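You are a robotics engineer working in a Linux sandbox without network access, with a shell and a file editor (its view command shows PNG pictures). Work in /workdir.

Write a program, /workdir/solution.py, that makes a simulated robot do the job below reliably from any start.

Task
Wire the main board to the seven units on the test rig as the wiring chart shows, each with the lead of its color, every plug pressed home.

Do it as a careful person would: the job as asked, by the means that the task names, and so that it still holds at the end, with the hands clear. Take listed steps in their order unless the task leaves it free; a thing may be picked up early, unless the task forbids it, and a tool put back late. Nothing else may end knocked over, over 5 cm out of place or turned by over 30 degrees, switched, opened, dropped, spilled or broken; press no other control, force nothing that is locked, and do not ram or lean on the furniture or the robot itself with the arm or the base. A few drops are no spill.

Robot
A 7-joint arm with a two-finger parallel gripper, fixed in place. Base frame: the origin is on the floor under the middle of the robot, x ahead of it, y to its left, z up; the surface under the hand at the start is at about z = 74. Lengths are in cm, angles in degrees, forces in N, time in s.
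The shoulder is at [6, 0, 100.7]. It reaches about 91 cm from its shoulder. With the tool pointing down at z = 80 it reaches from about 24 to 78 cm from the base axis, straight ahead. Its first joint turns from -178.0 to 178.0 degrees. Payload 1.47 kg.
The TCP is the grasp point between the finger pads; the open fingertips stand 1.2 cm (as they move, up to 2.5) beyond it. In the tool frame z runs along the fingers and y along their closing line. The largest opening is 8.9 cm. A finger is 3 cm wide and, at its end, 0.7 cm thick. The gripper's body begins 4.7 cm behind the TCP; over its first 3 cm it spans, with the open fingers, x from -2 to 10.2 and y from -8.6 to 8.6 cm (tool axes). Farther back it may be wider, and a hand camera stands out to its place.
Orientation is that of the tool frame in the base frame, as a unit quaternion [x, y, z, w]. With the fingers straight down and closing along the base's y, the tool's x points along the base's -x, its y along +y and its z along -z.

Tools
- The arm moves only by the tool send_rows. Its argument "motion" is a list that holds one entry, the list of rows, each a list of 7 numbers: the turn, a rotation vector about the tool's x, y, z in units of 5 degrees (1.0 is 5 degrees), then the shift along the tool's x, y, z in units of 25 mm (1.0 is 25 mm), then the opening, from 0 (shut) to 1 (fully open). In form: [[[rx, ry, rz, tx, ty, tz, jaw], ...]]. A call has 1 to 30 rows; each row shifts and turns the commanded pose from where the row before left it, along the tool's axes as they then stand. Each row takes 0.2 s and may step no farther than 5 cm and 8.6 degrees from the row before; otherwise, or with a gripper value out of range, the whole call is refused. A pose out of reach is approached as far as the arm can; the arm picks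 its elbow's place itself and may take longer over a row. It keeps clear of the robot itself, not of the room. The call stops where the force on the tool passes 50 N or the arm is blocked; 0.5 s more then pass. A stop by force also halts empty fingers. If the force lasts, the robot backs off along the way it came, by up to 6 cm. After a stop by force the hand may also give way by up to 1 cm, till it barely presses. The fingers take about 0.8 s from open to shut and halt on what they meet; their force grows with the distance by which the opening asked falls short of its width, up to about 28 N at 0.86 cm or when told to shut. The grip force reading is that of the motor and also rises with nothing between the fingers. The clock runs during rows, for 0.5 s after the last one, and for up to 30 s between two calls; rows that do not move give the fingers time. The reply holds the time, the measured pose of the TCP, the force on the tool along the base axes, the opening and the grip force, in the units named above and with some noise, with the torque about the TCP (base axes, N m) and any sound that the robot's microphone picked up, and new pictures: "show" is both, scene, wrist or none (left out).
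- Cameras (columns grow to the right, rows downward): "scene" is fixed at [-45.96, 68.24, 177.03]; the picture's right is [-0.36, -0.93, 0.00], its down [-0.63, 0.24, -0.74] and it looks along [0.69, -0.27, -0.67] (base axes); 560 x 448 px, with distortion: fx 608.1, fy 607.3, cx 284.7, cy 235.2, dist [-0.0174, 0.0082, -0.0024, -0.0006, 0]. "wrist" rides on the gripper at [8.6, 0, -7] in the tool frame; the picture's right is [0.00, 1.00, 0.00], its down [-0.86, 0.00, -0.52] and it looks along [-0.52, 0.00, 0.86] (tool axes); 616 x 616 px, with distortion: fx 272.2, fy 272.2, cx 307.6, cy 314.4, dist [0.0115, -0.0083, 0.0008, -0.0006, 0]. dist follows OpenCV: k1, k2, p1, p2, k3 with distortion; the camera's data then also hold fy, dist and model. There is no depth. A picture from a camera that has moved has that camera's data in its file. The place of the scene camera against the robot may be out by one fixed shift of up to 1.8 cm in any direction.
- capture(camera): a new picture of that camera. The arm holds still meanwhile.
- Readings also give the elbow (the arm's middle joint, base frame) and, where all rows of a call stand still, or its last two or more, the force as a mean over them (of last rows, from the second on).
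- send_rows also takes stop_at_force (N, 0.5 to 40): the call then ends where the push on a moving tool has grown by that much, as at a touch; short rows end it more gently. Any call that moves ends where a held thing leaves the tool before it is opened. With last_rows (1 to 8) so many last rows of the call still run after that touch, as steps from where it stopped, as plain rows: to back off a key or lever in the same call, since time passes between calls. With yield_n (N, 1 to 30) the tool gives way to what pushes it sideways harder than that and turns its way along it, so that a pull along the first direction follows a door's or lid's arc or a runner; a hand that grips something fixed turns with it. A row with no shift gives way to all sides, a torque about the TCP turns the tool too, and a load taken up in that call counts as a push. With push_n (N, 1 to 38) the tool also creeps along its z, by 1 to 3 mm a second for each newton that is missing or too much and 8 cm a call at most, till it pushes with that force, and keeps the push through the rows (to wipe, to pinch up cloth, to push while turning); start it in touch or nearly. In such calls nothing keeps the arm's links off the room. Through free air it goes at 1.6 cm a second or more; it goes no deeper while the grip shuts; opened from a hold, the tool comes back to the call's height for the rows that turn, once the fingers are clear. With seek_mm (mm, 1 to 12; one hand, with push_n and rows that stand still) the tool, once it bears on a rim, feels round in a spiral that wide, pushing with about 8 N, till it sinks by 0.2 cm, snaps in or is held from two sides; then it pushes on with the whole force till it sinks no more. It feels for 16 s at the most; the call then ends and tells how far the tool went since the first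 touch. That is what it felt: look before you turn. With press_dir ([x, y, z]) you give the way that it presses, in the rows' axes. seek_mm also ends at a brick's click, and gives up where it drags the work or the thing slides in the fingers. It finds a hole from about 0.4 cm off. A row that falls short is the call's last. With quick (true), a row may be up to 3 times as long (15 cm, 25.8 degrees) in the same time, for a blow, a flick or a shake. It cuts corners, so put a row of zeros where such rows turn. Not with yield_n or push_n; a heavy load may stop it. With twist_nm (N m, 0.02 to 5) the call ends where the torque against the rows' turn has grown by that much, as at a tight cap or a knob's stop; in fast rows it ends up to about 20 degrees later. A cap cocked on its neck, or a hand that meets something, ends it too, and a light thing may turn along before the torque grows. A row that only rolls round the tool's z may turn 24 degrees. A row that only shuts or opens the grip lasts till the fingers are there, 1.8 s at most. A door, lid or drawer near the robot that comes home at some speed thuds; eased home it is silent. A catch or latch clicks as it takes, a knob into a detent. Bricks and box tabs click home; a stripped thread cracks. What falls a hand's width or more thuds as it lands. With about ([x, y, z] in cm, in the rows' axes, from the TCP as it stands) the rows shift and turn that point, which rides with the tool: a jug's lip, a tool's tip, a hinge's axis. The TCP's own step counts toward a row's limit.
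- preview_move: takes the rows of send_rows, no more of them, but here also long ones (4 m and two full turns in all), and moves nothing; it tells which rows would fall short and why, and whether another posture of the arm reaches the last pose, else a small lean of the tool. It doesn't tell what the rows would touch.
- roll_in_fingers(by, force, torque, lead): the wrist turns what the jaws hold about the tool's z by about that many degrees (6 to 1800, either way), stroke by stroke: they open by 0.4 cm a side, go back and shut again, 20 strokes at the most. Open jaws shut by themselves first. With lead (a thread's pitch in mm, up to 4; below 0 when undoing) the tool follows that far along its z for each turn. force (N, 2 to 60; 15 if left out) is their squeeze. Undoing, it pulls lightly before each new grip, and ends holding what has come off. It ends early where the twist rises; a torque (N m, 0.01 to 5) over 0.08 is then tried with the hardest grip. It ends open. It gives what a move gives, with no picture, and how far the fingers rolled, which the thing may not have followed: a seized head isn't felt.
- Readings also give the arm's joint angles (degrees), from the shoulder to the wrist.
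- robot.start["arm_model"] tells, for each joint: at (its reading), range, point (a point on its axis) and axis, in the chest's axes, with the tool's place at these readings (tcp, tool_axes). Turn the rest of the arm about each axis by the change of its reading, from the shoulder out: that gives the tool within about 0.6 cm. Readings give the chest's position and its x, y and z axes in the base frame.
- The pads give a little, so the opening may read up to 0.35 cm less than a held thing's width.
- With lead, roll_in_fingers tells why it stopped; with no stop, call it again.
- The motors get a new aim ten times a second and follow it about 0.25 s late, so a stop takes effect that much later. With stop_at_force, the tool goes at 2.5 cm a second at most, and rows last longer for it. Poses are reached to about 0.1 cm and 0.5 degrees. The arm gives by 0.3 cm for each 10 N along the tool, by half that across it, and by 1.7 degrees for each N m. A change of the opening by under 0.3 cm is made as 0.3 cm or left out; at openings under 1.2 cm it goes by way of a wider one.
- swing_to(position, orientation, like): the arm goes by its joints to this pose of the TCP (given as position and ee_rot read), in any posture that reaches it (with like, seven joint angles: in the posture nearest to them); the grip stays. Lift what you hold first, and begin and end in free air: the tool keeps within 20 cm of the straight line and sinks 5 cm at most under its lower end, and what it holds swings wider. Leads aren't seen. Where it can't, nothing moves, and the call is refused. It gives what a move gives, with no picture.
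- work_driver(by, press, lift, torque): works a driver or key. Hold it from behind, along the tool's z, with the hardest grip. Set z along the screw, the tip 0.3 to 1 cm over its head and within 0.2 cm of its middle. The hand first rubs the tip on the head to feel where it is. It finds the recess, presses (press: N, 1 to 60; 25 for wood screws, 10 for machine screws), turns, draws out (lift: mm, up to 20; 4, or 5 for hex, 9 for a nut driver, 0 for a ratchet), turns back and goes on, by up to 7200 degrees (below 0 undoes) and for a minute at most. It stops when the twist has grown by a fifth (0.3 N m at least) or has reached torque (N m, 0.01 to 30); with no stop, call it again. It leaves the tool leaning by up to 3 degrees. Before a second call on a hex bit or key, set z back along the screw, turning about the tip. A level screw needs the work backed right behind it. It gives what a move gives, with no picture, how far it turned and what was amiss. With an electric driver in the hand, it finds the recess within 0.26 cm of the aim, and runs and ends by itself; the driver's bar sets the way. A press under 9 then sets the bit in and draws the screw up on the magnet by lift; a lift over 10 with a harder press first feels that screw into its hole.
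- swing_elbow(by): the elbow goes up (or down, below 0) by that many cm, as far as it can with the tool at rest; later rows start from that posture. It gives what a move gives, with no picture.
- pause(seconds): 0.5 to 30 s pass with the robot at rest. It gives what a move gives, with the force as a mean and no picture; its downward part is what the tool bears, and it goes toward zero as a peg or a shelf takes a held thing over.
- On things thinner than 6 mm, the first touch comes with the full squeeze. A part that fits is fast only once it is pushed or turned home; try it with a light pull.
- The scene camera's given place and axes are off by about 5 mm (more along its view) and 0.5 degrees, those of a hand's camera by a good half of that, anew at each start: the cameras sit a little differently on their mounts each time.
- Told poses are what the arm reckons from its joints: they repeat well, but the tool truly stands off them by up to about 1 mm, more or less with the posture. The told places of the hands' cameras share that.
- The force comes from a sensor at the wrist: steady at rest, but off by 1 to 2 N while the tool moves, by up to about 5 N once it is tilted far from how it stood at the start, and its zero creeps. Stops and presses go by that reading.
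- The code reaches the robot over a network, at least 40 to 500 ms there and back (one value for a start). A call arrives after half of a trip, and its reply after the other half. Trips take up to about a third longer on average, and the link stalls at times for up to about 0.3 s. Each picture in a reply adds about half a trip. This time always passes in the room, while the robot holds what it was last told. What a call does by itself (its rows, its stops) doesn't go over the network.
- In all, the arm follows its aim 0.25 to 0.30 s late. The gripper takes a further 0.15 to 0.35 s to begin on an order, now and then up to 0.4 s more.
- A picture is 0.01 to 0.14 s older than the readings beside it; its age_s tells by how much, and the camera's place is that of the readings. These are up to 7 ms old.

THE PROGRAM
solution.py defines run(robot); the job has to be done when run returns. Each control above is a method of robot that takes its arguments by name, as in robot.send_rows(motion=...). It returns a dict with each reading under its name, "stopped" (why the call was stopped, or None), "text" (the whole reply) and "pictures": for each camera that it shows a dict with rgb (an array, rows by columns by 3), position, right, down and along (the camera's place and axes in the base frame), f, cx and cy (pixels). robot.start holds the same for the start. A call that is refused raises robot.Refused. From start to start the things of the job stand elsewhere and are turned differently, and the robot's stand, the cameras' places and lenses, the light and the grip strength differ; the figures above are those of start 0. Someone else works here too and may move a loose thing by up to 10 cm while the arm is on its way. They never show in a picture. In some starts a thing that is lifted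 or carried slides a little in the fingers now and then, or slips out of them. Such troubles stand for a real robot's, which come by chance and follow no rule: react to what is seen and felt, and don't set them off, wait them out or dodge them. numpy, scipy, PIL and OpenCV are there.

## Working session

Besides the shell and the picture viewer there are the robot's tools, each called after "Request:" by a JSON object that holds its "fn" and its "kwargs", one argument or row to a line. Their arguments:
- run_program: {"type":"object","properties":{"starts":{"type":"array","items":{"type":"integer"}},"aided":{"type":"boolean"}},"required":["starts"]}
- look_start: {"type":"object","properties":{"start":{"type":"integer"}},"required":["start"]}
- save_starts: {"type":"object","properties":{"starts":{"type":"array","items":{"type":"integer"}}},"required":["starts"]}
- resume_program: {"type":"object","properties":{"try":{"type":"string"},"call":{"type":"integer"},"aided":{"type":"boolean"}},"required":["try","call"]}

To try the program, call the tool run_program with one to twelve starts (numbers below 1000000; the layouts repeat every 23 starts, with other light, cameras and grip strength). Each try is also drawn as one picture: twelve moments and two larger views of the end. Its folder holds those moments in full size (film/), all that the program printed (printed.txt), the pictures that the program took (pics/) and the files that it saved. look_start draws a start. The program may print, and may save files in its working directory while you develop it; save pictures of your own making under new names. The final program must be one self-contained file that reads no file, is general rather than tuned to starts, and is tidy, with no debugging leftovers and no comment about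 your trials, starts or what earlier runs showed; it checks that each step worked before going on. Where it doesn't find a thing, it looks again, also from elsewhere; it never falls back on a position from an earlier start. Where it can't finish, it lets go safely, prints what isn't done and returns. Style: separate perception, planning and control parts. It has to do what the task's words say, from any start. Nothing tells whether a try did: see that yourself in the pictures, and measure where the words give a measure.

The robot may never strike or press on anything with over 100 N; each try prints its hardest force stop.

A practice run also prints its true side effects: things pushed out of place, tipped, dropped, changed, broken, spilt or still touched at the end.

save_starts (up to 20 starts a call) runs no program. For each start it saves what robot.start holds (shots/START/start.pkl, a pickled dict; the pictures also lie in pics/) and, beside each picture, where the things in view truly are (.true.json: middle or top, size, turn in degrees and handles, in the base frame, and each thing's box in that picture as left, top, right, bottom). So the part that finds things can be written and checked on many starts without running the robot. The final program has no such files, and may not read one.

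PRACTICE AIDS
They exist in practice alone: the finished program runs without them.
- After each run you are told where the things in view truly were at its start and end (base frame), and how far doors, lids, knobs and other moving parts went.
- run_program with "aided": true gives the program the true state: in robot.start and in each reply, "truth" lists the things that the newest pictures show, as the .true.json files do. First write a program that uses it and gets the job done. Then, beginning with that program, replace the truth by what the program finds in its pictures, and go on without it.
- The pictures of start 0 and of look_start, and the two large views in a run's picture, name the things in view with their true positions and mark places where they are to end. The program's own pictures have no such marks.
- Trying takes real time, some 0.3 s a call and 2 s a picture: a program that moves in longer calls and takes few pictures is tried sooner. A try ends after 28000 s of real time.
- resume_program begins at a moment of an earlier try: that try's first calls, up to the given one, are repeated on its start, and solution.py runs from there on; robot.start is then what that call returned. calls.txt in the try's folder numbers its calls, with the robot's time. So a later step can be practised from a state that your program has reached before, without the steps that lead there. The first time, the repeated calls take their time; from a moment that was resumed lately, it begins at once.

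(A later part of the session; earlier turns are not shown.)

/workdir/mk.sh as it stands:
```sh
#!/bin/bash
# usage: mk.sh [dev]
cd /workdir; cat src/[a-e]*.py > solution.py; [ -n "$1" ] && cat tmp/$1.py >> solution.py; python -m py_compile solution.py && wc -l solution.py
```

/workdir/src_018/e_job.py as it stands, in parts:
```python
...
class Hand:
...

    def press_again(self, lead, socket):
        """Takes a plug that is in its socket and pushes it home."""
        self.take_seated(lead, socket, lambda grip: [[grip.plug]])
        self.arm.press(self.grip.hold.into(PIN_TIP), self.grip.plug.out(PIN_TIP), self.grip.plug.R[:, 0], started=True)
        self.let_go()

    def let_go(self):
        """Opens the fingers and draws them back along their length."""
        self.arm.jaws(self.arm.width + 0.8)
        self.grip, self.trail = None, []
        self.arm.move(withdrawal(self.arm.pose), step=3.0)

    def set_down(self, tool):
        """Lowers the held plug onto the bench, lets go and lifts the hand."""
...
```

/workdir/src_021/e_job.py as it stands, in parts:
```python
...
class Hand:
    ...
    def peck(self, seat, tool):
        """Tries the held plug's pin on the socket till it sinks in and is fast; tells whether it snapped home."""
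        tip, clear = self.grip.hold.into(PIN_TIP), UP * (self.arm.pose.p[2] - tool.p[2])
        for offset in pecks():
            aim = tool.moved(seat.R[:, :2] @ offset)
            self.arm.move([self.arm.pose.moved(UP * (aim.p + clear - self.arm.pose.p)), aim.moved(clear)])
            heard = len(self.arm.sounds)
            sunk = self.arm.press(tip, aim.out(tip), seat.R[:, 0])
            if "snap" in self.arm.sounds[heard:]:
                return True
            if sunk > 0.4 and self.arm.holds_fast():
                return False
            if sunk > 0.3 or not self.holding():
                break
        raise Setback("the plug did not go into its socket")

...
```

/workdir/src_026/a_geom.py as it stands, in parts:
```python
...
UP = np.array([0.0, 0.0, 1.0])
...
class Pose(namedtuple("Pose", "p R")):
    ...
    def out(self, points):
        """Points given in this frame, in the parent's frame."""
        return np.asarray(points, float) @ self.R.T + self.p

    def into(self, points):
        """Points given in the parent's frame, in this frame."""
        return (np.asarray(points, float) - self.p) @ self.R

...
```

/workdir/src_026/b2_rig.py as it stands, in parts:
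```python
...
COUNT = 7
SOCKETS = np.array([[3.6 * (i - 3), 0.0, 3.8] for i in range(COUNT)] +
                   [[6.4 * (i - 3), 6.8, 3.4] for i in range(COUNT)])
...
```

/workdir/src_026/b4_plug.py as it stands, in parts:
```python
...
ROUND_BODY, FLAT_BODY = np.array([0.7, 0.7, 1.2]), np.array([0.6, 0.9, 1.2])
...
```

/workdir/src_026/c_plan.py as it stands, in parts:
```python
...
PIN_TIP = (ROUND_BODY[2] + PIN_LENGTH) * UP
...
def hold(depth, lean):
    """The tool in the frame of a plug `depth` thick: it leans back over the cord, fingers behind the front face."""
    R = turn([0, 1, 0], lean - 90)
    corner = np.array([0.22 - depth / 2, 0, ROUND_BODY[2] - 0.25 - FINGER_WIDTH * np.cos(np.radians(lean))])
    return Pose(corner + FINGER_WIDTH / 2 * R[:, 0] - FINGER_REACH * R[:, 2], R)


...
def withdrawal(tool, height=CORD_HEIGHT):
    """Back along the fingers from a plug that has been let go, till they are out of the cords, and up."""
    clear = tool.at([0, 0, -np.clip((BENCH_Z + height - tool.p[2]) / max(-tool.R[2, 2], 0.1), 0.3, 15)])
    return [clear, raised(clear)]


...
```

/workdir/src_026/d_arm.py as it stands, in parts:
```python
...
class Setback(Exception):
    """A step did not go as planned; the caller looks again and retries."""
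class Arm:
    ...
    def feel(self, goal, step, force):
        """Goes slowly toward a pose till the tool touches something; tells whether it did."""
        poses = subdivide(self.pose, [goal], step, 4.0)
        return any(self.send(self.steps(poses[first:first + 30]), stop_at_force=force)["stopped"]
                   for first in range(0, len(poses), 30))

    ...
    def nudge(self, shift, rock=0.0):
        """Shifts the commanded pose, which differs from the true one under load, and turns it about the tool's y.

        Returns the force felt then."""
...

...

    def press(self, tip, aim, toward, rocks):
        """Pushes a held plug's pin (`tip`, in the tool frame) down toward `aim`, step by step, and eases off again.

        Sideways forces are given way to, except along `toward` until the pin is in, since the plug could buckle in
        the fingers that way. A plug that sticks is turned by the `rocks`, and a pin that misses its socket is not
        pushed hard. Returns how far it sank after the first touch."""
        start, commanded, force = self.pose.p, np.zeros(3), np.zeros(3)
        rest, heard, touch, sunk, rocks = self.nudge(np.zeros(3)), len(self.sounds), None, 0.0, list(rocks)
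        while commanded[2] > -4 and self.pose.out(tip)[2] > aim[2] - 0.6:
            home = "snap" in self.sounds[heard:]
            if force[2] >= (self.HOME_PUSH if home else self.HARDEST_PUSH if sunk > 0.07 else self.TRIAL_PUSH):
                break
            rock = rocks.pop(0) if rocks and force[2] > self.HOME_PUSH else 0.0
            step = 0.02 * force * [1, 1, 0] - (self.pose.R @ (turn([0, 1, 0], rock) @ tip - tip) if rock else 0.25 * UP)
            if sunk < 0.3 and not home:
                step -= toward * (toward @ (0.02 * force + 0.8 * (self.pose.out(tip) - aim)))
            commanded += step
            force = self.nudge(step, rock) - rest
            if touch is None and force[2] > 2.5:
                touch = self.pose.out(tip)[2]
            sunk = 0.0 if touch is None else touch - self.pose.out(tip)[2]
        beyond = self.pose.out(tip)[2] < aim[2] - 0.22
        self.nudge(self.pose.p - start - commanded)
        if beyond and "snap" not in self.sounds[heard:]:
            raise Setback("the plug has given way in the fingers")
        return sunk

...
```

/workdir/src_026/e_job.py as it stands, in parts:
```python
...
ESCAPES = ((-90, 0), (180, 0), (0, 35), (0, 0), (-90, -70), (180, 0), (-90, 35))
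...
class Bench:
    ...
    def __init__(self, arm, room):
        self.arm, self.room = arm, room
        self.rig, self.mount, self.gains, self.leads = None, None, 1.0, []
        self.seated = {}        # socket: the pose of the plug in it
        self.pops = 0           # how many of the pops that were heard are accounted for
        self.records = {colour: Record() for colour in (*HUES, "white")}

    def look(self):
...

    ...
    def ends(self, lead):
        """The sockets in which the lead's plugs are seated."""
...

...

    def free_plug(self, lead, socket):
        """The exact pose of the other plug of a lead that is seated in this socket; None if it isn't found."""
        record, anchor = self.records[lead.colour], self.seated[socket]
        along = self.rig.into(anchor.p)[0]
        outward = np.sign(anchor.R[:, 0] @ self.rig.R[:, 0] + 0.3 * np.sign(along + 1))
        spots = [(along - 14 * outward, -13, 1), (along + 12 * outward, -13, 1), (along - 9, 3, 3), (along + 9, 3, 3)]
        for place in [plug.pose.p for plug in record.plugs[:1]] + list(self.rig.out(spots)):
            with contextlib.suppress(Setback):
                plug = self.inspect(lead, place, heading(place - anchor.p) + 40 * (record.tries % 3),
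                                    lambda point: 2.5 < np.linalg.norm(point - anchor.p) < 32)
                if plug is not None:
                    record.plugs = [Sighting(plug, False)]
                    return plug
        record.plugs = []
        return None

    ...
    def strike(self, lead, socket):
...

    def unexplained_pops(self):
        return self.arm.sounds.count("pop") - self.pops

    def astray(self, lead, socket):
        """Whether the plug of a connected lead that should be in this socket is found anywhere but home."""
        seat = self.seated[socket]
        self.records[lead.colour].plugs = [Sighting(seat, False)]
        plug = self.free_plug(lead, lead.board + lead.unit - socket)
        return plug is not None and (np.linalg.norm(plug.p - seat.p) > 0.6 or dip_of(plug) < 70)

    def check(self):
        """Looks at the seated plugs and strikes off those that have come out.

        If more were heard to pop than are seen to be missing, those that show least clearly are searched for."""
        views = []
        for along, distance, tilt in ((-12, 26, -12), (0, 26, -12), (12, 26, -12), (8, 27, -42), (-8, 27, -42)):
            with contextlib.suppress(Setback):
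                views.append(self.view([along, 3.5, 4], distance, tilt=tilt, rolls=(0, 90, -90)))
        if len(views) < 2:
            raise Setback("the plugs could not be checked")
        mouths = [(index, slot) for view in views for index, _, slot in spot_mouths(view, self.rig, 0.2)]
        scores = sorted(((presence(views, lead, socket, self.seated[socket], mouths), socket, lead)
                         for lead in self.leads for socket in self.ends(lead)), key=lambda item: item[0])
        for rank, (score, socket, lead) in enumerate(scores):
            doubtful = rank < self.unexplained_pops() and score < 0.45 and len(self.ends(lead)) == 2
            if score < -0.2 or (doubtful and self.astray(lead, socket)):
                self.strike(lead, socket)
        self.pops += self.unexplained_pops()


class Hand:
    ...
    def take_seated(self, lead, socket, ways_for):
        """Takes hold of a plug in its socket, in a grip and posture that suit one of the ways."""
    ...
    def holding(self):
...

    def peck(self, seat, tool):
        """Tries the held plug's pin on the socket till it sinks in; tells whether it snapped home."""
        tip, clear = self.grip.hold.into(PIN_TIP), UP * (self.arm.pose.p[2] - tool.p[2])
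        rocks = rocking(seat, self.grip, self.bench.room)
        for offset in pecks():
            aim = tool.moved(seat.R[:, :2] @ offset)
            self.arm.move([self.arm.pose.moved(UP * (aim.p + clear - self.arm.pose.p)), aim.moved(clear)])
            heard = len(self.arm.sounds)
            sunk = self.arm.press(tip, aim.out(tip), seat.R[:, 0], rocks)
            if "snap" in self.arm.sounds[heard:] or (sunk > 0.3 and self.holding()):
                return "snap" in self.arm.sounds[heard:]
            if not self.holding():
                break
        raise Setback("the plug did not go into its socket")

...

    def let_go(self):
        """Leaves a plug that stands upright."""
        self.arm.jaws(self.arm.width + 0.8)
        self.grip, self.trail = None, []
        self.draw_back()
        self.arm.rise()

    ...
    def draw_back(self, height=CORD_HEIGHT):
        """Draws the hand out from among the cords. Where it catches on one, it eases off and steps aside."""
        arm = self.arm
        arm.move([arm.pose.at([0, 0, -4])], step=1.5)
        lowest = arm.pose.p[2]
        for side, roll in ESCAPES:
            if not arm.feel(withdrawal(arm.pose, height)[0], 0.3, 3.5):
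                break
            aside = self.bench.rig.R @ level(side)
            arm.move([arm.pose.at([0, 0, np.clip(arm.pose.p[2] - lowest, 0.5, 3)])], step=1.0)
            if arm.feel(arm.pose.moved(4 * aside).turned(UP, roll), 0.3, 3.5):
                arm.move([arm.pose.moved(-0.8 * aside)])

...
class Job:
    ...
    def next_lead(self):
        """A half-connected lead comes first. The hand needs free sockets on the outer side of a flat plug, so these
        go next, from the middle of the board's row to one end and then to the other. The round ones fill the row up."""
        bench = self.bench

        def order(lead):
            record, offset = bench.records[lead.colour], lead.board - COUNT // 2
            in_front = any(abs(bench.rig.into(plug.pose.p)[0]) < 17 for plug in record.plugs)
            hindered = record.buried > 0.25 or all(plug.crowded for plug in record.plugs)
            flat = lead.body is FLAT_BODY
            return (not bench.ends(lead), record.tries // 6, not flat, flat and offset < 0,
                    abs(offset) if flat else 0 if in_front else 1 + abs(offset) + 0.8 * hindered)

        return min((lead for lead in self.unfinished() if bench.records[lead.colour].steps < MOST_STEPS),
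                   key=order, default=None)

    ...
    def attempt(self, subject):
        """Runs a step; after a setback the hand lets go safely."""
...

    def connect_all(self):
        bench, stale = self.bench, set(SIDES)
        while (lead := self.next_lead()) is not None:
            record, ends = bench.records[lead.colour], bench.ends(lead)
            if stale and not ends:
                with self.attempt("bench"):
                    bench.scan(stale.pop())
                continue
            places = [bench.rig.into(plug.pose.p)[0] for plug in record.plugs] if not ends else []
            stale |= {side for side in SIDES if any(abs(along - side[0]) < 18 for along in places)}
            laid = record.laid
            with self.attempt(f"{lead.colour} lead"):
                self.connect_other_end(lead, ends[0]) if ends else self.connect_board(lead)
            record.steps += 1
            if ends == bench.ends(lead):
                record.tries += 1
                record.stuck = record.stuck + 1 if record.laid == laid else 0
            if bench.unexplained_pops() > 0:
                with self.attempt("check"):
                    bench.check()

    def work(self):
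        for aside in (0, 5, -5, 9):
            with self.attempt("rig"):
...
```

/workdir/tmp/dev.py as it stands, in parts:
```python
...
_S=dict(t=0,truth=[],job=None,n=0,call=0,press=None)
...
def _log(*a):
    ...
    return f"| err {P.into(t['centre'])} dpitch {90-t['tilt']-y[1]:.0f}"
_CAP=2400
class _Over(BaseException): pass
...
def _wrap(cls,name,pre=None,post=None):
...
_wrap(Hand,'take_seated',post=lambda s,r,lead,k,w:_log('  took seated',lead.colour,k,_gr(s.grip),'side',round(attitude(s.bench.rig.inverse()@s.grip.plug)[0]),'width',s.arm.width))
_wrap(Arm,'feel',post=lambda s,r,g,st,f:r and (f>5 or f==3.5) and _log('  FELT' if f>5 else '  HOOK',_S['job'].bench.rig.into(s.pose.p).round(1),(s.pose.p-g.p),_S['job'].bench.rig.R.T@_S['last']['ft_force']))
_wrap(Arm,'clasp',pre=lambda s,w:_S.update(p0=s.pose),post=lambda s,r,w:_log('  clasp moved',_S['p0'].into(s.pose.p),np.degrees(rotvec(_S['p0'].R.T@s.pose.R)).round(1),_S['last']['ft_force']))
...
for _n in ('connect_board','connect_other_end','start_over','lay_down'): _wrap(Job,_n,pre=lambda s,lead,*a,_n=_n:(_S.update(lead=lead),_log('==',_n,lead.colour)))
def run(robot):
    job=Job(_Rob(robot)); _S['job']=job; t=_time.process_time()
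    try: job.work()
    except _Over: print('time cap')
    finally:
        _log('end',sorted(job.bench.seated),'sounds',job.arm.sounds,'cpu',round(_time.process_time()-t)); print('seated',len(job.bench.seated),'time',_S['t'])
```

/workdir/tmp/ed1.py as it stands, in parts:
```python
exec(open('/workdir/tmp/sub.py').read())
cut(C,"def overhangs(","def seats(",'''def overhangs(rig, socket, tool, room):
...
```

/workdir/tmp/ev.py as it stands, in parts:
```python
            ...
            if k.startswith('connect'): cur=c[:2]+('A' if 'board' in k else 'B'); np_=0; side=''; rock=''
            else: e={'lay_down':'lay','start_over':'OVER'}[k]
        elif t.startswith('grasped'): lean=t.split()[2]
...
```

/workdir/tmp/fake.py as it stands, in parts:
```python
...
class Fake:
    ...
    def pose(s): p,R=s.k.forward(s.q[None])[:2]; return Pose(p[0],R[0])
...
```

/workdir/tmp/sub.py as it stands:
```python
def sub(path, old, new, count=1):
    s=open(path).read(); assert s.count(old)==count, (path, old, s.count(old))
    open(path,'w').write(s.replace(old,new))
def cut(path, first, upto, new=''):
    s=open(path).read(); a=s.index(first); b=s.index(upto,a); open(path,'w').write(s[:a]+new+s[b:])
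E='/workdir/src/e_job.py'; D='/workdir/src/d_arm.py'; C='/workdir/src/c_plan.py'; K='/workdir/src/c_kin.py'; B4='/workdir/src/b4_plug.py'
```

View /workdir/runs/027_start35/film.png

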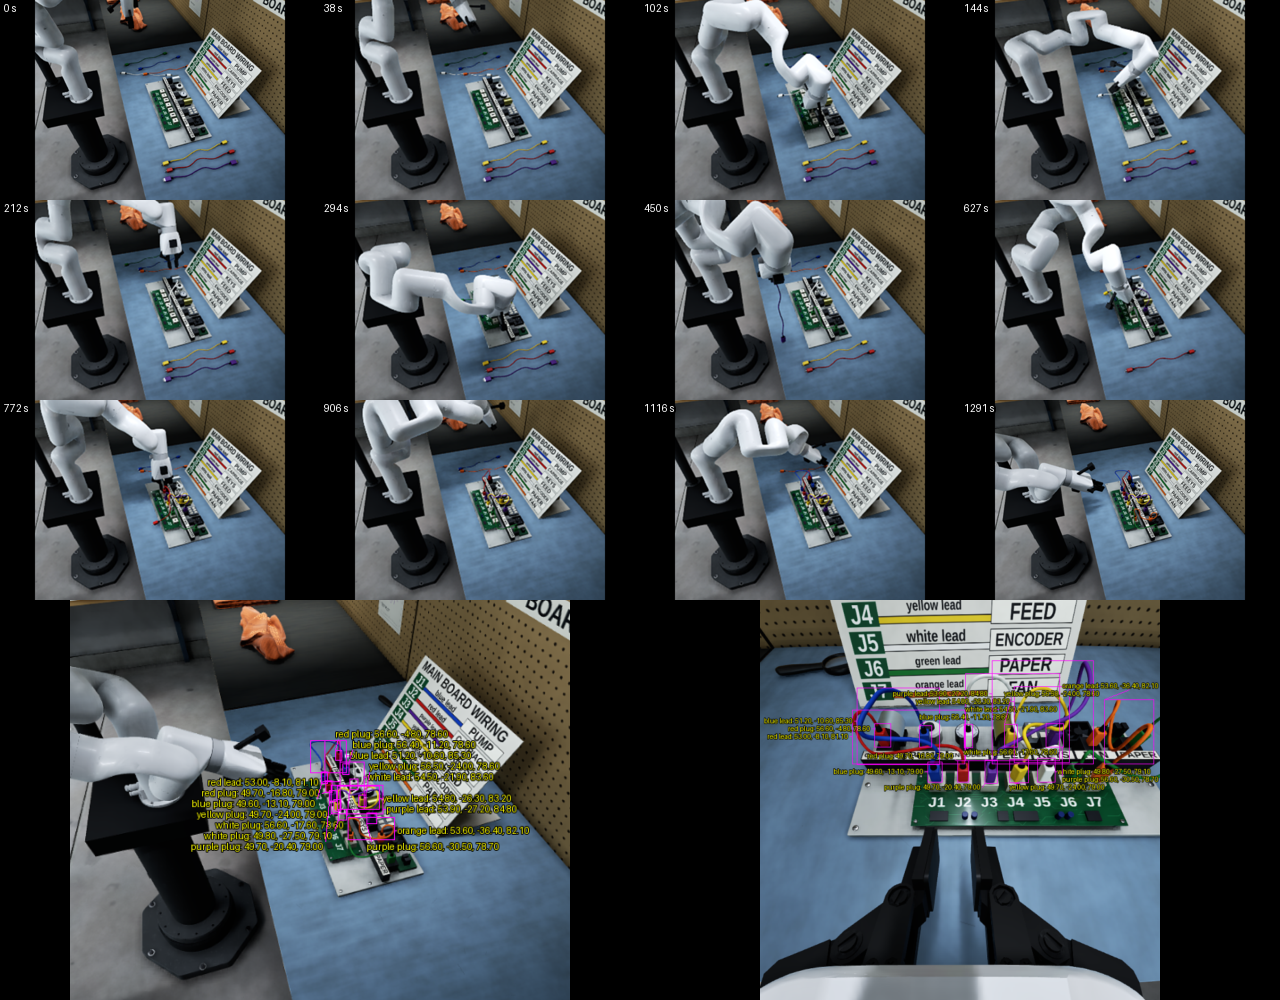

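```bash
cd /workdir && python - <<'EOF'
exec(open('/workdir/tmp/sub.py').read())
cut(E,'    def astray(self','    def check(self)')
sub(E,'''    def free_plug(self, lead, socket):
        """The exact pose of the other plug of a lead that is seated in this socket; None if it isn't found."""
''','''    def free_plug(self, lead, socket):
        """The exact pose of the free plug of a lead that is seated in this socket; None if it isn't found."""
''')
sub(E,'''        If more were heard to pop than are seen to be missing, those that show least clearly are searched for."""
''','''        One that shows poorly is in doubt, and so are the least clear ones if more were heard to pop than are missing."""
''')
sub(E,'''            doubtful = rank < self.unexplained_pops() and score < 0.45 and len(self.ends(lead)) == 2
            if score < -0.2 or (doubtful and self.astray(lead, socket)):
                self.strike(lead, socket)
''','''            if score < -1.5:
                self.strike(lead, socket)
            elif score < (0.45 if rank < self.unexplained_pops() else -0.2):
                self.doubts.add(socket)
''')
sub(E,'''        self.pops = 0  ''','''        self.doubts = set()     # sockets whose plugs may have come loose
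        self.pops = 0  ''')
sub(E,'''    def unexplained_pops(self):''','''    def strain(self, place):
        """A cord has been pulled at near this place, which may have levered the board's plugs there up."""
        self.doubts |= {socket for socket in range(COUNT) if abs(self.rig.into(place)[0] - SOCKETS[socket, 0]) < 6}

    def unexplained_pops(self):''')
sub(E,'''        lowest = arm.pose.p[2]
        for side, roll in ESCAPES:
            if not arm.feel(withdrawal(arm.pose, height)[0], 0.3, 3.5):
                break
''','''        lowest = arm.pose
        for count, (side, roll) in enumerate(ESCAPES):
            if not arm.feel(withdrawal(arm.pose, height)[0], 0.3, 3.5):
                break
            if count:
                self.bench.strain(lowest.p)
''')
sub(E,"np.clip(arm.pose.p[2] - lowest, 0.5, 3)","np.clip(arm.pose.p[2] - lowest.p[2], 0.5, 3)")
sub(E,'''            if "snap" in self.arm.sounds[heard:] or (sunk > 0.3 and self.holding()):
                return "snap" in self.arm.sounds[heard:]
            if not self.holding():
                break
''','''            if "snap" in self.arm.sounds[heard:]:
                return True
            if self.arm.pose.out(tip)[2] < aim.out(tip)[2] - 0.22 or not self.holding():
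                raise Setback("the plug has given way in the fingers")
            if sunk > 0.3:
                return False
''')
sub(E,'''    def let_go(self):''','''    def press_again(self, lead, socket):
        """Feels for a plug in its socket and pushes it home; one that isn't there is struck off."""
        try:
            self.take_seated(lead, socket, lambda grip: [[grip.plug]])
        except Setback:
            if self.arm.width < lead.body[0]:
                self.bench.strike(lead, socket)
            raise
        seat = self.grip.plug
        self.arm.press(self.grip.hold.into(PIN_TIP), seat.out(PIN_TIP) - 0.2 * UP, seat.R[:, 0], (), aligned=True)
        self.let_go()

    def let_go(self):''')
sub(D,"def press(self, tip, aim, toward, rocks):","def press(self, tip, aim, toward, rocks, aligned=False):")
sub(D,'''the fingers that way. A plug that sticks is turned by the `rocks`, and a pin that misses its socket is not
        pushed hard. Returns how far it sank after the first touch."""''','''the fingers that way. A plug that sticks is turned by the `rocks`. A pin that may miss its socket, not being
        known to be `aligned`, is not pushed hard till it sinks. Returns how far it sank after the first touch."""''')
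sub(D,"self.HARDEST_PUSH if sunk > 0.07 else self.TRIAL_PUSH","self.HARDEST_PUSH if aligned or sunk > 0.07 else self.TRIAL_PUSH")
sub(D,'''        beyond = self.pose.out(tip)[2] < aim[2] - 0.22
        self.nudge(self.pose.p - start - commanded)
        if beyond and "snap" not in self.sounds[heard:]:
            raise Setback("the plug has given way in the fingers")
''','''        self.nudge(self.pose.p - start - commanded)
''')
cut(E,'''        """A half-connected lead comes first.''','''        bench = self.bench

        def order''','''        """A half-connected lead comes first. The hand needs free sockets on the outer side of a flat plug, so the
        middle of the board's row goes next, then the flat plugs toward one end and toward the other, then the rest."""
''')
sub(E,'''            flat = lead.body is FLAT_BODY
            return (not bench.ends(lead), record.tries // 6, not flat, flat and offset < 0,
                    abs(offset) if flat else 0 if in_front else 1 + abs(offset) + 0.8 * hindered)
''','''            early = lead.body is FLAT_BODY or not offset
            return (not bench.ends(lead), record.tries // 6, not early, early and offset < 0,
                    abs(offset) if early else 0 if in_front else 1 + abs(offset) + 0.8 * hindered)
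''')
sub(E,'''    def connect_all(self):''','''    def secure(self, look):
        """Checks the seated plugs, if asked to `look`, and pushes those that are in doubt home again."""
        bench = self.bench
        if look:
            with self.attempt("check"):
                bench.check()
        doubts, bench.doubts = bench.doubts, set()
        for lead in bench.leads:
            for socket in doubts.intersection(bench.ends(lead)):
                with self.attempt(f"{lead.colour} lead"):
                    self.hand.press_again(lead, socket)

    def connect_all(self):''')
sub(E,'''            if bench.unexplained_pops() > 0:
                with self.attempt("check"):
                    bench.check()
''','''            self.secure(look=bench.unexplained_pops() > 0)
''')
sub(E,'''            with self.attempt("check"):
                self.bench.check()
                if self.next_lead() is None:
                    break
''','''            self.secure(look=True)
            if self.next_lead() is None and not self.bench.doubts and self.bench.unexplained_pops() <= 0:
                break
''')
EOF
sed -n '/def press(/,/return sunk/p' src/d_arm.py
```

```text
    def press(self, tip, aim, toward, rocks, aligned=False):
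        """Pushes a held plug's pin (`tip`, in the tool frame) down toward `aim`, step by step, and eases off again.

        Sideways forces are given way to, except along `toward` until the pin is in, since the plug could buckle in
        the fingers that way. A plug that sticks is turned by the `rocks`. A pin that may miss its socket, not being
        known to be `aligned`, is not pushed hard till it sinks. Returns how far it sank after the first touch."""
        start, commanded, force = self.pose.p, np.zeros(3), np.zeros(3)
        rest, heard, touch, sunk, rocks = self.nudge(np.zeros(3)), len(self.sounds), None, 0.0, list(rocks)
        while commanded[2] > -4 and self.pose.out(tip)[2] > aim[2] - 0.6:
            home = "snap" in self.sounds[heard:]
            if force[2] >= (self.HOME_PUSH if home else self.HARDEST_PUSH if aligned or sunk > 0.07 else self.TRIAL_PUSH):
                break
            rock = rocks.pop(0) if rocks and force[2] > self.HOME_PUSH else 0.0
            step = 0.02 * force * [1, 1, 0] - (self.pose.R @ (turn([0, 1, 0], rock) @ tip - tip) if rock else 0.25 * UP)
            if sunk < 0.3 and not home:
                step -= toward * (toward @ (0.02 * force + 0.8 * (self.pose.out(tip) - aim)))
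            commanded += step
            force = self.nudge(step, rock) - rest
            if touch is None and force[2] > 2.5:
                touch = self.pose.out(tip)[2]
            sunk = 0.0 if touch is None else touch - self.pose.out(tip)[2]
        self.nudge(self.pose.p - start - commanded)
        return sunk
```

```bash
cd /workdir && python - <<'EOF'
exec(open('/workdir/tmp/sub.py').read())
cut(E,'    def secure(self','    def connect_all','''    def secure(self, look):
        """Checks the seated plugs, if asked to `look`, and pushes those that are in doubt home again.

        Tells whether they were all seen to be in."""
        bench, seen = self.bench, False
        with self.attempt("check"):
            if look:
                bench.check()
                seen = True
        doubts, bench.doubts = bench.doubts.intersection(bench.seated), set()
        for lead in bench.leads:
            for socket in doubts.intersection(bench.ends(lead)):
                with self.attempt(f"{lead.colour} lead"):
                    self.hand.press_again(lead, socket)
        return seen and not doubts

''')
sub(E,'''            self.secure(look=True)
            if self.next_lead() is None and not self.bench.doubts and self.bench.unexplained_pops() <= 0:
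                break
''','''            if self.secure(look=True) and self.next_lead() is None:
                break
''')
V='/workdir/tmp/dev.py'
sub(V,"_wrap(Arm,'feel',post=lambda s,r,g,st,f:r and (f>5 or f==3.5) and _log(","_wrap(Arm,'feel',post=lambda s,r,g,st,f:r and (f>5 or f==3.5) and _S['job'].bench.look() and _log(")
sub(V,"def run(robot):","""_wrap(Hand,'press_again',pre=lambda s,lead,k:(_S.update(lead=lead),_log('== press_again',lead.colour)))
def run(robot):""")
sub(V,"    try: job.work()\n","""    try:
        job.work()
        if _EXTRA: job.bench.doubts={4,int(_S['t'])%7}; job.secure(False); job.secure(True)
""")
sub(V,"_CAP=2400","_CAP=2400; _EXTRA=True")
sub('/workdir/tmp/ev.py',"'start_over':'OVER'}","'start_over':'OVER','press_again':'AGAIN'}")
EOF
./mk.sh dev; python tmp/fake.py 0 5 17 | cut -c1-200
```

```text
2094 solution.py
0 seated 14 sim 997 real 25 swings 43 q4 167 yelA:68/-180 yelB:56/-90 whiA:68/0 whiB:54/-90 greA:68/0 greB:58/-180 purA:68/-180 purB:68/0 redA:62/-180 redB:53/-120 bluA:68/-180 bluB:54/-90 oraA:68/0 o
5 seated 14 sim 1010 real 23 swings 43 q4 164 yelA:68/0 yelB:56/-90 whiA:56/0 whiB:61/-180 greA:68/0 greB:59/-180 purA:68/-180 purB:65/0 redA:68/-180 redB:55/-90 bluA:68/-180 bluB:56/-90 oraA:68/0 ora
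17 seated 14 sim 1050 real 27 swings 55 q4 160 yelA:56/0 yelB:55/-90 whiA:56/0 whiB:54/-90 greA:62/0 greB:69/-90 purA:68/-180 purB:56/-90 redA:68/-180 redB:56/-90 bluA:68/-180 bluB:53/-90 oraA:68/0 or
```

```bash
cd /workdir && rm -rf src_028 && cp -r src src_028
```

```text
(no output)
```

Request:
{"fn": "run_program", "kwargs": {
  "starts": [92,70,71,72,73,74,98,76,77,78,79,80]
}}

```text
start 92: the program ran to its end; ended at 1409 s after 791 calls; force stops 0; side effects: none; picture: runs/028_start92/film.png
truly, at the start (base frame, cm): red lead middle [69.5, 5.9, 74.5]; red plug middle [56.2, 0.6, 74.7], turned -69.0 degrees; red plug middle [82.9, 10.9, 74.7], turned -70.0 degrees; blue lead middle [30.5, 61.0, 74.8]; blue plug middle [19.9, 51.4, 74.7], turned -48.0 degrees; blue plug middle [41.2, 70.5, 74.7], turned -48.0 degrees; white lead middle [29.2, 43.5, 74.3]; white plug middle [19.3, 33.2, 74.6], turned -44.0 degrees; white plug middle [39.3, 53.6, 74.6], turned -44.0 degrees; yellow lead middle [78.6, 9.6, 74.3]; yellow plug middle [68.1, -0.2, 74.7], turned -47.0 degrees; yellow plug middle [89.1, 19.3, 74.7], turned -47.0 degrees; purple lead middle [75.2, -2.2, 74.3]; purple plug middle [64.6, -11.8, 74.6], turned -48.0 degrees; purple plug middle [85.8, 7.3, 74.6], turned -48.0 degrees; orange lead middle [29.3, 52.8, 74.3]
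truly, at the end (base frame, cm): red lead middle [43.5, 39.0, 81.0]; red plug middle [43.4, 43.7, 78.7], turned 44.0 degrees; red plug middle [46.9, 30.4, 79.0], turned 46.0 degrees; blue lead middle [44.7, 39.1, 83.9]; blue plug middle [47.9, 39.1, 78.6], turned 45.0 degrees; blue plug middle [44.5, 32.8, 79.0], turned 45.0 degrees; white lead middle [53.4, 29.3, 85.8]; white plug middle [52.4, 34.6, 78.6], turned -136.0 degrees; white plug middle [54.7, 22.7, 79.0], turned -135.0 degrees; yellow lead middle [53.7, 29.9, 84.5]; yellow plug middle [57.0, 30.1, 78.6], turned 45.0 degrees; yellow plug middle [52.1, 25.2, 79.0], turned 46.0 degrees; purple lead middle [56.2, 26.2, 86.0]; purple plug middle [61.5, 25.6, 78.6], turned 45.0 degrees; purple plug middle [49.5, 27.8, 79.0], turned 45.0 degrees; orange lead middle [64.8, 21.9, 80.5]
blue lead: the arm finds no way on with the plug
seated 14 time 1408.6

start 70: the program crashed; ended at 187 s after 104 calls; force stops 0; side effects: mb yellow lead is still touched; picture: runs/028_start70/film.png
truly, at the start (base frame, cm): red lead middle [49.6, -47.3, 74.3]; red plug middle [35.3, -48.5, 74.7], turned -86.0 degrees; red plug middle [63.9, -46.3, 74.7], turned -86.0 degrees; blue lead middle [51.1, 23.2, 74.3]; blue plug middle [36.9, 24.9, 74.7], turned -97.0 degrees; blue plug middle [65.3, 21.4, 74.7], turned -97.0 degrees; white lead middle [45.7, 14.4, 74.3]; white plug middle [31.4, 15.2, 74.6], turned -94.0 degrees; white plug middle [60.0, 13.3, 74.6], turned -94.0 degrees; yellow lead middle [46.0, -41.7, 74.3]; yellow plug middle [31.7, -42.0, 74.7], turned -89.0 degrees; yellow plug middle [60.3, -41.6, 74.7], turned -89.0 degrees; purple lead middle [50.9, -55.7, 74.3]; purple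 plug middle [36.7, -54.6, 74.6], turned -95.0 degrees; purple plug middle [65.2, -57.1, 74.6], turned -95.0 degrees; orange lead middle [42.2, 20.7, 74.3]
truly, at the end (base frame, cm): red lead middle [49.6, -47.3, 74.3]; red plug middle [35.3, -48.5, 74.7], turned -86.0 degrees; red plug middle [63.9, -46.3, 74.7], turned -86.0 degrees; blue lead middle [51.1, 23.2, 74.3]; blue plug middle [36.9, 24.9, 74.7], turned -97.0 degrees; blue plug middle [65.3, 21.4, 74.7], turned -97.0 degrees; white lead middle [45.7, 14.4, 74.3]; white plug middle [31.4, 15.2, 74.6], turned -94.0 degrees; white plug middle [60.0, 13.3, 74.6], turned -94.0 degrees; yellow lead middle [46.1, -12.2, 85.4]; yellow plug middle [51.5, -14.0, 78.6], turned 1.0 degrees; yellow plug middle [44.5, -13.9, 79.0], turned -1.0 degrees; purple lead middle [50.9, -55.7, 74.3]; purple plug middle [36.7, -54.6, 74.6], turned -95.0 degrees; purple plug middle [65.2, -57.1, 74.6], turned -95.0 degrees; orange lead middle [42.2, 20.7, 74.3]
seated 2 time 186.7
Traceback (most recent call last):
  File "solution.py", line 2090, in run
    job.work()
    ~~~~~~~~^^
  File "solution.py", line 1990, in work
    self.connect_all()
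    ~~~~~~~~~~~~~~~~^^
  File "solution.py", line 1975, in connect_all
    self.connect_other_end(lead, ends[0]) if ends else self.connect_board(lead)
    ~~~~~~~~~~~~~~~~~~~~~~^^^^^^^^^^^^^^^
  File "solution.py", line 2051, in f
    try: r=g(self,*a,**k)
           ~^^^^^^^^^^^^^
  File "solution.py", line 1902, in connect_other_end
    return self.plug_in(lead, socket, across)
           ~~~~~~~~~~~~^^^^^^^^^^^^^^^^^^^^^^
  File "solution.py", line 1850, in plug_in
    self.hand.let_go()
    ~~~~~~~~~~~~~~~~^^
  File "solution.py", line 1780, in let_go
    self.draw_back()
    ~~~~~~~~~~~~~~^^
  File "solution.py", line 1793, in draw_back
    if not arm.feel(withdrawal(arm.pose, height)[0], 0.3, 3.5):
           ~~~~~~~~^^^^^^^^^^^^^^^^^^^^^^^^^^^^^^^^^^^^^^^^^^^
  File "solution.py", line 2057, in f
    if post: post(self,r,*a,**k)
             ~~~~^^^^^^^^^^^^^^^
  File "solution.py", line 2079, in <lambda>
    _wrap(Arm,'feel',post=lambda s,r,g,st,f:r and (f>5 or f==3.5) and _S['job'].bench.look() and _log('  FELT' if f>5 else '  HOOK',_S['job'].bench.rig.into(s.pose.p).round(1),(s.pose.p-g.p),_S['job'].bench.rig.R.T@_S['last']['ft_force']))
                                                                                                                                                                                                                       ~~~~~~~~~~^^^^^^^^^^^^
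KeyError: 'ft_force'

start 71: the program crashed; ended at 325 s after 205 calls; force stops 0; side effects: none; picture: runs/028_start71/film.png
truly, at the start (base frame, cm): red lead middle [51.7, -40.1, 74.3]; red plug middle [37.4, -40.8, 74.7], turned -88.0 degrees; red plug middle [66.0, -39.6, 74.7], turned -88.0 degrees; blue lead middle [52.8, 21.8, 74.3]; blue plug middle [38.6, 20.4, 74.7], turned -85.0 degrees; blue plug middle [67.1, 23.1, 74.7], turned -85.0 degrees; white lead middle [46.7, 17.9, 74.3]; white plug middle [32.6, 15.6, 74.6], turned -81.0 degrees; white plug middle [60.8, 20.0, 74.6], turned -81.0 degrees; yellow lead middle [44.5, -34.2, 74.3]; yellow plug middle [30.2, -32.7, 74.7], turned -96.0 degrees; yellow plug middle [58.7, -35.9, 74.7], turned -96.0 degrees; purple lead middle [45.3, -51.4, 74.3]; purple plug middle [31.3, -48.3, 74.6], turned -103.0 degrees; purple plug middle [59.2, -54.7, 74.6], turned -103.0 degrees; orange lead middle [41.1, 27.3, 74.3]
truly, at the end (base frame, cm): red lead middle [51.7, -40.1, 74.3]; red plug middle [37.4, -40.8, 74.7], turned -88.0 degrees; blue lead middle [52.8, 21.8, 74.3]; blue plug middle [38.6, 20.4, 74.7], turned -85.0 degrees; blue plug middle [67.1, 23.1, 74.7], turned -85.0 degrees; white lead middle [46.7, 17.9, 74.3]; white plug middle [32.6, 15.6, 74.6], turned -81.0 degrees; white plug middle [60.8, 20.0, 74.6], turned -81.0 degrees; yellow lead middle [43.1, -0.3, 79.4]; yellow plug middle [33.7, 6.0, 74.8], turned -179.0 degrees; yellow plug middle [44.7, -9.0, 79.0], turned -180.0 degrees; purple lead middle [45.3, -51.4, 74.3]; purple plug middle [31.3, -48.3, 74.6], turned -103.0 degrees; orange lead middle [41.1, 27.3, 74.3]; orange plug middle [26.8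, 27.7, 74.7], turned -92.0 degrees; orange plug middle [55.4, 26.7, 74.7], turned -92.0 degrees
yellow lead: the plug has given way in the fingers
seated 1 time 324.5
Traceback (most recent call last):
  File "solution.py", line 2090, in run
    job.work()
    ~~~~~~~~^^
  File "solution.py", line 1990, in work
    self.connect_all()
    ~~~~~~~~~~~~~~~~^^
  File "solution.py", line 1975, in connect_all
    self.connect_other_end(lead, ends[0]) if ends else self.connect_board(lead)
    ~~~~~~~~~~~~~~~~~~~~~~^^^^^^^^^^^^^^^
  File "solution.py", line 2051, in f
    try: r=g(self,*a,**k)
           ~^^^^^^^^^^^^^
  File "solution.py", line 1901, in connect_other_end
    if record.stuck % 3 < 2 and self.hand.take(lead, plug, to_plug_in(plug, record.stuck), across):
                                ~~~~~~~~~~~~~~^^^^^^^^^^^^^^^^^^^^^^^^^^^^^^^^^^^^^^^^^^^^^^^^^^^^
  File "solution.py", line 2051, in f
    try: r=g(self,*a,**k)
           ~^^^^^^^^^^^^^
  File "solution.py", line 1656, in take
    self.grasp(lead, grip)
    ~~~~~~~~~~^^^^^^^^^^^^
  File "solution.py", line 2051, in f
    try: r=g(self,*a,**k)
           ~^^^^^^^^^^^^^
  File "solution.py", line 1672, in grasp
    if self.arm.feel(grip.plug @ grip.hold, 0.5, 8):
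       ~~~~~~~~~~~~~^^^^^^^^^^^^^^^^^^^^^^^^^^^^^^^
  File "solution.py", line 2057, in f
    if post: post(self,r,*a,**k)
             ~~~~^^^^^^^^^^^^^^^
  File "solution.py", line 2079, in <lambda>
    _wrap(Arm,'feel',post=lambda s,r,g,st,f:r and (f>5 or f==3.5) and _S['job'].bench.look() and _log('  FELT' if f>5 else '  HOOK',_S['job'].bench.rig.into(s.pose.p).round(1),(s.pose.p-g.p),_S['job'].bench.rig.R.T@_S['last']['ft_force']))
                                                                                                                                                                                                                       ~~~~~~~~~~^^^^^^^^^^^^
KeyError: 'ft_force'

start 72: the program crashed; ended at 960 s after 580 calls; force stops 0; side effects: mb green lead is still touched; picture: runs/028_start72/film.png
truly, at the start (base frame, cm): red lead middle [58.5, -53.3, 74.5]; red plug middle [44.9, -57.2, 74.7], turned -84.0 degrees; red plug middle [70.5, -45.8, 74.7], turned -48.0 degrees; blue lead middle [65.2, 26.6, 74.3]; blue plug middle [50.9, 25.6, 74.7], turned -86.0 degrees; blue plug middle [79.5, 27.5, 74.7], turned -86.0 degrees; white lead middle [51.1, 11.7, 74.3]; white plug middle [37.4, 7.5, 74.6], turned -73.0 degrees; white plug middle [64.8, 15.7, 74.6], turned -73.0 degrees; yellow lead middle [53.7, -41.0, 74.3]; yellow plug middle [39.5, -43.1, 74.7], turned -82.0 degrees; yellow plug middle [67.9, -39.1, 74.7], turned -82.0 degrees; purple lead middle [56.9, -51.3, 74.3]; purple plug middle [42.8, -49.6, 74.6], turned -93.0 degrees; purple plug middle [70.8, -53.7, 74.6], turned -94.0 degrees; orange lead middle [52.0, 19.2, 74.3]
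truly, at the end (base frame, cm): red plug middle [54.7, -6.8, 79.0], turned 89.0 degrees; blue lead middle [52.9, -12.4, 81.1]; blue plug middle [45.0, -17.9, 75.0], turned -10.0 degrees; blue plug middle [54.7, -3.3, 79.0], turned -1.0 degrees; purple plug middle [61.6, -20.4, 78.7], turned 0.0 degrees; orange lead middle [52.0, 19.3, 74.3]; orange plug middle [37.8, 17.1, 74.7], turned -83.0 degrees; orange plug middle [66.0, 22.2, 74.7], turned -76.0 degrees; green lead middle [58.9, -28.9, 79.8]; green plug middle [61.5, -33.3, 78.7], turned 180.0 degrees; wiring chart middle [86.9, -20.7, 87.3], turned -81.0 degrees
seated 11 time 960.3
Traceback (most recent call last):
  File "solution.py", line 2090, in run
    job.work()
    ~~~~~~~~^^
  File "solution.py", line 1990, in work
    self.connect_all()
    ~~~~~~~~~~~~~~~~^^
  File "solution.py", line 1975, in connect_all
    self.connect_other_end(lead, ends[0]) if ends else self.connect_board(lead)
    ~~~~~~~~~~~~~~~~~~~~~~^^^^^^^^^^^^^^^
  File "solution.py", line 2051, in f
    try: r=g(self,*a,**k)
           ~^^^^^^^^^^^^^
  File "solution.py", line 1901, in connect_other_end
    if record.stuck % 3 < 2 and self.hand.take(lead, plug, to_plug_in(plug, record.stuck), across):
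                                ~~~~~~~~~~~~~~^^^^^^^^^^^^^^^^^^^^^^^^^^^^^^^^^^^^^^^^^^^^^^^^^^^^
  File "solution.py", line 2051, in f
    try: r=g(self,*a,**k)
           ~^^^^^^^^^^^^^
  File "solution.py", line 1656, in take
    self.grasp(lead, grip)
    ~~~~~~~~~~^^^^^^^^^^^^
  File "solution.py", line 2051, in f
    try: r=g(self,*a,**k)
           ~^^^^^^^^^^^^^
  File "solution.py", line 1672, in grasp
    if self.arm.feel(grip.plug @ grip.hold, 0.5, 8):
       ~~~~~~~~~~~~~^^^^^^^^^^^^^^^^^^^^^^^^^^^^^^^
  File "solution.py", line 2057, in f
    if post: post(self,r,*a,**k)
             ~~~~^^^^^^^^^^^^^^^
  File "solution.py", line 2079, in <lambda>
    _wrap(Arm,'feel',post=lambda s,r,g,st,f:r and (f>5 or f==3.5) and _S['job'].bench.look() and _log('  FELT' if f>5 else '  HOOK',_S['job'].bench.rig.into(s.pose.p).round(1),(s.pose.p-g.p),_S['job'].bench.rig.R.T@_S['last']['ft_force']))
                                                                                                                                                                                                                       ~~~~~~~~~~^^^^^^^^^^^^
KeyError: 'ft_force'

start 73: the program ran to its end; ended at 1319 s after 783 calls; force stops 0; side effects: none; picture: runs/028_start73/film.png
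truly, at the start (base frame, cm): red lead middle [49.3, -46.4, 74.3]; red plug middle [35.0, -47.6, 74.7], turned -85.0 degrees; red plug middle [63.6, -45.3, 74.7], turned -85.0 degrees; blue lead middle [56.0, 21.9, 74.3]; blue plug middle [41.8, 22.9, 74.7], turned -94.0 degrees; blue plug middle [70.3, 20.8, 74.7], turned -94.0 degrees; white lead middle [52.1, 14.6, 74.4]; white plug middle [37.9, 15.7, 74.6], turned -96.0 degrees; white plug middle [66.2, 12.7, 74.6], turned -98.0 degrees; yellow lead middle [49.9, -39.7, 74.3]; yellow plug middle [35.6, -39.6, 74.7], turned -91.0 degrees; yellow plug middle [64.2, -40.0, 74.7], turned -91.0 degrees; purple lead middle [54.7, -51.6, 74.3]; purple plug middle [40.5, -53.9, 74.6], turned -81.0 degrees; purple plug middle [68.8, -49.5, 74.6], turned -81.0 degrees; orange lead middle [58.6, 15.9, 74.4]
truly, at the end (base frame, cm): red lead middle [52.8, 1.9, 81.6]; red plug middle [56.5, 5.2, 78.6], turned 0.0 degrees; red plug middle [49.7, -6.8, 79.0], turned 0.0 degrees; blue lead middle [53.9, 0.6, 83.1]; blue plug middle [56.6, -1.2, 78.6], turned 0.0 degrees; blue plug middle [49.7, -3.2, 79.0], turned 0.0 degrees; white lead middle [53.7, -12.1, 86.1]; white plug middle [56.5, -7.6, 78.6], turned 180.0 degrees; white plug middle [49.7, -17.6, 79.0], turned 180.0 degrees; yellow lead middle [54.9, -15.3, 81.8]; yellow plug middle [56.6, -14.0, 78.6], turned -90.0 degrees; yellow plug middle [49.7, -14.0, 79.0], turned 179.0 degrees; purple lead middle [53.9, -16.1, 86.1]; purple plug middle [56.6, -20.4, 78.7], turned 0.0 degrees; purple plug middle [49.8, -10.4, 79.0], turned 1.0 degrees; orange lead middle [56.3, -25.2, 80.5]
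purple lead: the arm was stopped: stopped in row 7: the held thing left the tool; the commanded pose is now the measured one
seated 14 time 1318.4

start 74: the program crashed; ended at 148 s after 80 calls; force stops 0; side effects: none; picture: runs/028_start74/film.png
truly, at the start (base frame, cm): red lead middle [56.1, -47.1, 74.3]; red plug middle [42.6, -42.7, 74.7], turned -102.0 degrees; red plug middle [69.3, -52.5, 74.7], turned -108.0 degrees; blue lead middle [53.6, 20.0, 74.3]; blue plug middle [39.3, 19.9, 74.7], turned -90.0 degrees; blue plug middle [67.9, 19.9, 74.7], turned -90.0 degrees; white lead middle [57.9, 8.4, 74.3]; white plug middle [43.6, 7.8, 74.6], turned -88.0 degrees; white plug middle [72.2, 8.7, 74.6], turned -88.0 degrees; yellow lead middle [60.8, -47.2, 74.5]; yellow plug middle [46.6, -48.6, 74.7], turned -86.0 degrees; yellow plug middle [75.0, -45.1, 74.7], turned -79.0 degrees; purple lead middle [52.2, -58.1, 74.3]; purple plug middle [37.9, -58.8, 74.6], turned -88.0 degrees; purple plug middle [66.5, -57.6, 74.6], turned -88.0 degrees; orange lead middle [58.4, 15.4, 74.3]
truly, at the end (base frame, cm): red lead middle [56.1, -47.1, 74.3]; red plug middle [42.6, -42.7, 74.7], turned -102.0 degrees; red plug middle [69.3, -52.5, 74.7], turned -108.0 degrees; blue lead middle [53.6, 20.0, 74.3]; blue plug middle [67.9, 19.9, 74.7], turned -90.0 degrees; white lead middle [57.9, 8.4, 74.3]; white plug middle [43.6, 7.8, 74.6], turned -88.0 degrees; yellow lead middle [53.8, -9.9, 80.0]; yellow plug middle [45.1, -3.8, 74.8], turned -176.0 degrees; yellow plug middle [54.7, -18.9, 79.0], turned -180.0 degrees; purple lead middle [52.2, -58.1, 74.3]; purple plug middle [37.9, -58.8, 74.6], turned -88.0 degrees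; purple plug middle [66.5, -57.6, 74.6], turned -88.0 degrees; orange lead middle [58.4, 15.4, 74.3]; green lead middle [51.6, 27.6, 74.3]; green plug middle [37.5, 30.2, 74.6], turned -101.0 degrees
seated 1 time 147.6
Traceback (most recent call last):
  File "solution.py", line 2090, in run
    job.work()
    ~~~~~~~~^^
  File "solution.py", line 1990, in work
    self.connect_all()
    ~~~~~~~~~~~~~~~~^^
  File "solution.py", line 1975, in connect_all
    self.connect_other_end(lead, ends[0]) if ends else self.connect_board(lead)
    ~~~~~~~~~~~~~~~~~~~~~~^^^^^^^^^^^^^^^
  File "solution.py", line 2051, in f
    try: r=g(self,*a,**k)
           ~^^^^^^^^^^^^^
  File "solution.py", line 1901, in connect_other_end
    if record.stuck % 3 < 2 and self.hand.take(lead, plug, to_plug_in(plug, record.stuck), across):
                                ~~~~~~~~~~~~~~^^^^^^^^^^^^^^^^^^^^^^^^^^^^^^^^^^^^^^^^^^^^^^^^^^^^
  File "solution.py", line 2051, in f
    try: r=g(self,*a,**k)
           ~^^^^^^^^^^^^^
  File "solution.py", line 1656, in take
    self.grasp(lead, grip)
    ~~~~~~~~~~^^^^^^^^^^^^
  File "solution.py", line 2051, in f
    try: r=g(self,*a,**k)
           ~^^^^^^^^^^^^^
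  File "solution.py", line 1672, in grasp
    if self.arm.feel(grip.plug @ grip.hold, 0.5, 8):
       ~~~~~~~~~~~~~^^^^^^^^^^^^^^^^^^^^^^^^^^^^^^^
  File "solution.py", line 2057, in f
    if post: post(self,r,*a,**k)
             ~~~~^^^^^^^^^^^^^^^
  File "solution.py", line 2079, in <lambda>
    _wrap(Arm,'feel',post=lambda s,r,g,st,f:r and (f>5 or f==3.5) and _S['job'].bench.look() and _log('  FELT' if f>5 else '  HOOK',_S['job'].bench.rig.into(s.pose.p).round(1),(s.pose.p-g.p),_S['job'].bench.rig.R.T@_S['last']['ft_force']))
                                                                                                                                                                                                                       ~~~~~~~~~~^^^^^^^^^^^^
KeyError: 'ft_force'

start 98: the program crashed; ended at 126 s after 75 calls; force stops 0; side effects: mb yellow lead is still touched; picture: runs/028_start98/film.png
truly, at the start (base frame, cm): red lead middle [58.1, -50.7, 74.3]; red plug middle [44.3, -47.0, 74.7], turned -105.0 degrees; red plug middle [71.9, -54.6, 74.7], turned -105.0 degrees; blue lead middle [58.0, 29.3, 74.3]; blue plug middle [43.9, 32.1, 74.7], turned -101.0 degrees; blue plug middle [72.0, 26.4, 74.7], turned -101.0 degrees; white lead middle [48.5, 12.9, 74.3]; white plug middle [34.3, 10.6, 74.6], turned -81.0 degrees; white plug middle [62.6, 15.0, 74.6], turned -82.0 degrees; yellow lead middle [55.7, -42.9, 74.3]; yellow plug middle [41.8, -39.4, 74.7], turned -105.0 degrees; yellow plug middle [69.5, -46.6, 74.7], turned -105.0 degrees; purple lead middle [51.3, -57.4, 74.3]; purple plug middle [37.0, -58.1, 74.6], turned -88.0 degrees; purple plug middle [65.6, -56.9, 74.6], turned -88.0 degrees; orange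 lead middle [59.4, 17.6, 74.3]
truly, at the end (base frame, cm): blue lead middle [58.0, 29.3, 74.3]; blue plug middle [43.9, 32.1, 74.7], turned -101.0 degrees; blue plug middle [72.0, 26.4, 74.7], turned -101.0 degrees; white lead middle [48.5, 12.9, 74.3]; white plug middle [34.3, 10.6, 74.6], turned -81.0 degrees; white plug middle [62.6, 15.0, 74.6], turned -82.0 degrees; yellow lead middle [48.6, -23.2, 79.4]; yellow plug middle [40.2, -28.9, 74.7], turned -10.0 degrees; yellow plug middle [49.7, -14.1, 79.0], turned 0.0 degrees; purple plug middle [37.0, -58.1, 74.6], turned -88.0 degrees; orange lead middle [59.4, 17.6, 74.3]; orange plug middle [45.4, 20.9, 74.7], turned -103.0 degrees; orange plug middle [73.3, 14.2, 74.7], turned -103.0 degrees; green lead middle [57.3, 24.5, 74.3]; green plug middle [43.3, 27.7, 74.6], turned -103.0 degrees; green plug middle [71.2, 21.1, 74.6], turned -103.0 degrees
seated 1 time 125.9
Traceback (most recent call last):
  File "solution.py", line 2090, in run
    job.work()
    ~~~~~~~~^^
  File "solution.py", line 1990, in work
    self.connect_all()
    ~~~~~~~~~~~~~~~~^^
  File "solution.py", line 1975, in connect_all
    self.connect_other_end(lead, ends[0]) if ends else self.connect_board(lead)
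    ~~~~~~~~~~~~~~~~~~~~~~^^^^^^^^^^^^^^^
  File "solution.py", line 2051, in f
    try: r=g(self,*a,**k)
           ~^^^^^^^^^^^^^
  File "solution.py", line 1901, in connect_other_end
    if record.stuck % 3 < 2 and self.hand.take(lead, plug, to_plug_in(plug, record.stuck), across):
                                ~~~~~~~~~~~~~~^^^^^^^^^^^^^^^^^^^^^^^^^^^^^^^^^^^^^^^^^^^^^^^^^^^^
  File "solution.py", line 2051, in f
    try: r=g(self,*a,**k)
           ~^^^^^^^^^^^^^
  File "solution.py", line 1656, in take
    self.grasp(lead, grip)
    ~~~~~~~~~~^^^^^^^^^^^^
  File "solution.py", line 2051, in f
    try: r=g(self,*a,**k)
           ~^^^^^^^^^^^^^
  File "solution.py", line 1672, in grasp
    if self.arm.feel(grip.plug @ grip.hold, 0.5, 8):
       ~~~~~~~~~~~~~^^^^^^^^^^^^^^^^^^^^^^^^^^^^^^^
  File "solution.py", line 2057, in f
    if post: post(self,r,*a,**k)
             ~~~~^^^^^^^^^^^^^^^
  File "solution.py", line 2079, in <lambda>
    _wrap(Arm,'feel',post=lambda s,r,g,st,f:r and (f>5 or f==3.5) and _S['job'].bench.look() and _log('  FELT' if f>5 else '  HOOK',_S['job'].bench.rig.into(s.pose.p).round(1),(s.pose.p-g.p),_S['job'].bench.rig.R.T@_S['last']['ft_force']))
                                                                                                                                                                                                                       ~~~~~~~~~~^^^^^^^^^^^^
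KeyError: 'ft_force'

start 76: the program crashed; ended at 1283 s after 760 calls; force stops 0; side effects: none; picture: runs/028_start76/film.png
truly, at the start (base frame, cm): red lead middle [65.7, -41.0, 74.3]; red plug middle [51.4, -39.7, 74.7], turned -96.0 degrees; red plug middle [79.9, -42.6, 74.7], turned -96.0 degrees; blue lead middle [50.6, 30.6, 74.3]; blue plug middle [36.3, 30.8, 74.7], turned -91.0 degrees; blue plug middle [64.9, 30.2, 74.7], turned -91.0 degrees; white lead middle [56.7, 17.8, 74.3]; white plug middle [42.9, 14.1, 74.6], turned -75.0 degrees; white plug middle [70.6, 21.3, 74.6], turned -75.0 degrees; yellow lead middle [54.9, -37.4, 74.3]; yellow plug middle [40.7, -36.2, 74.7], turned -95.0 degrees; yellow plug middle [69.2, -38.8, 74.7], turned -95.0 degrees; purple lead middle [54.4, -49.1, 74.3]; purple plug middle [40.2, -50.7, 74.6], turned -84.0 degrees; purple plug middle [68.6, -47.6, 74.6], turned -84.0 degrees; orange lead middle [65.0, 23.8, 74.3]
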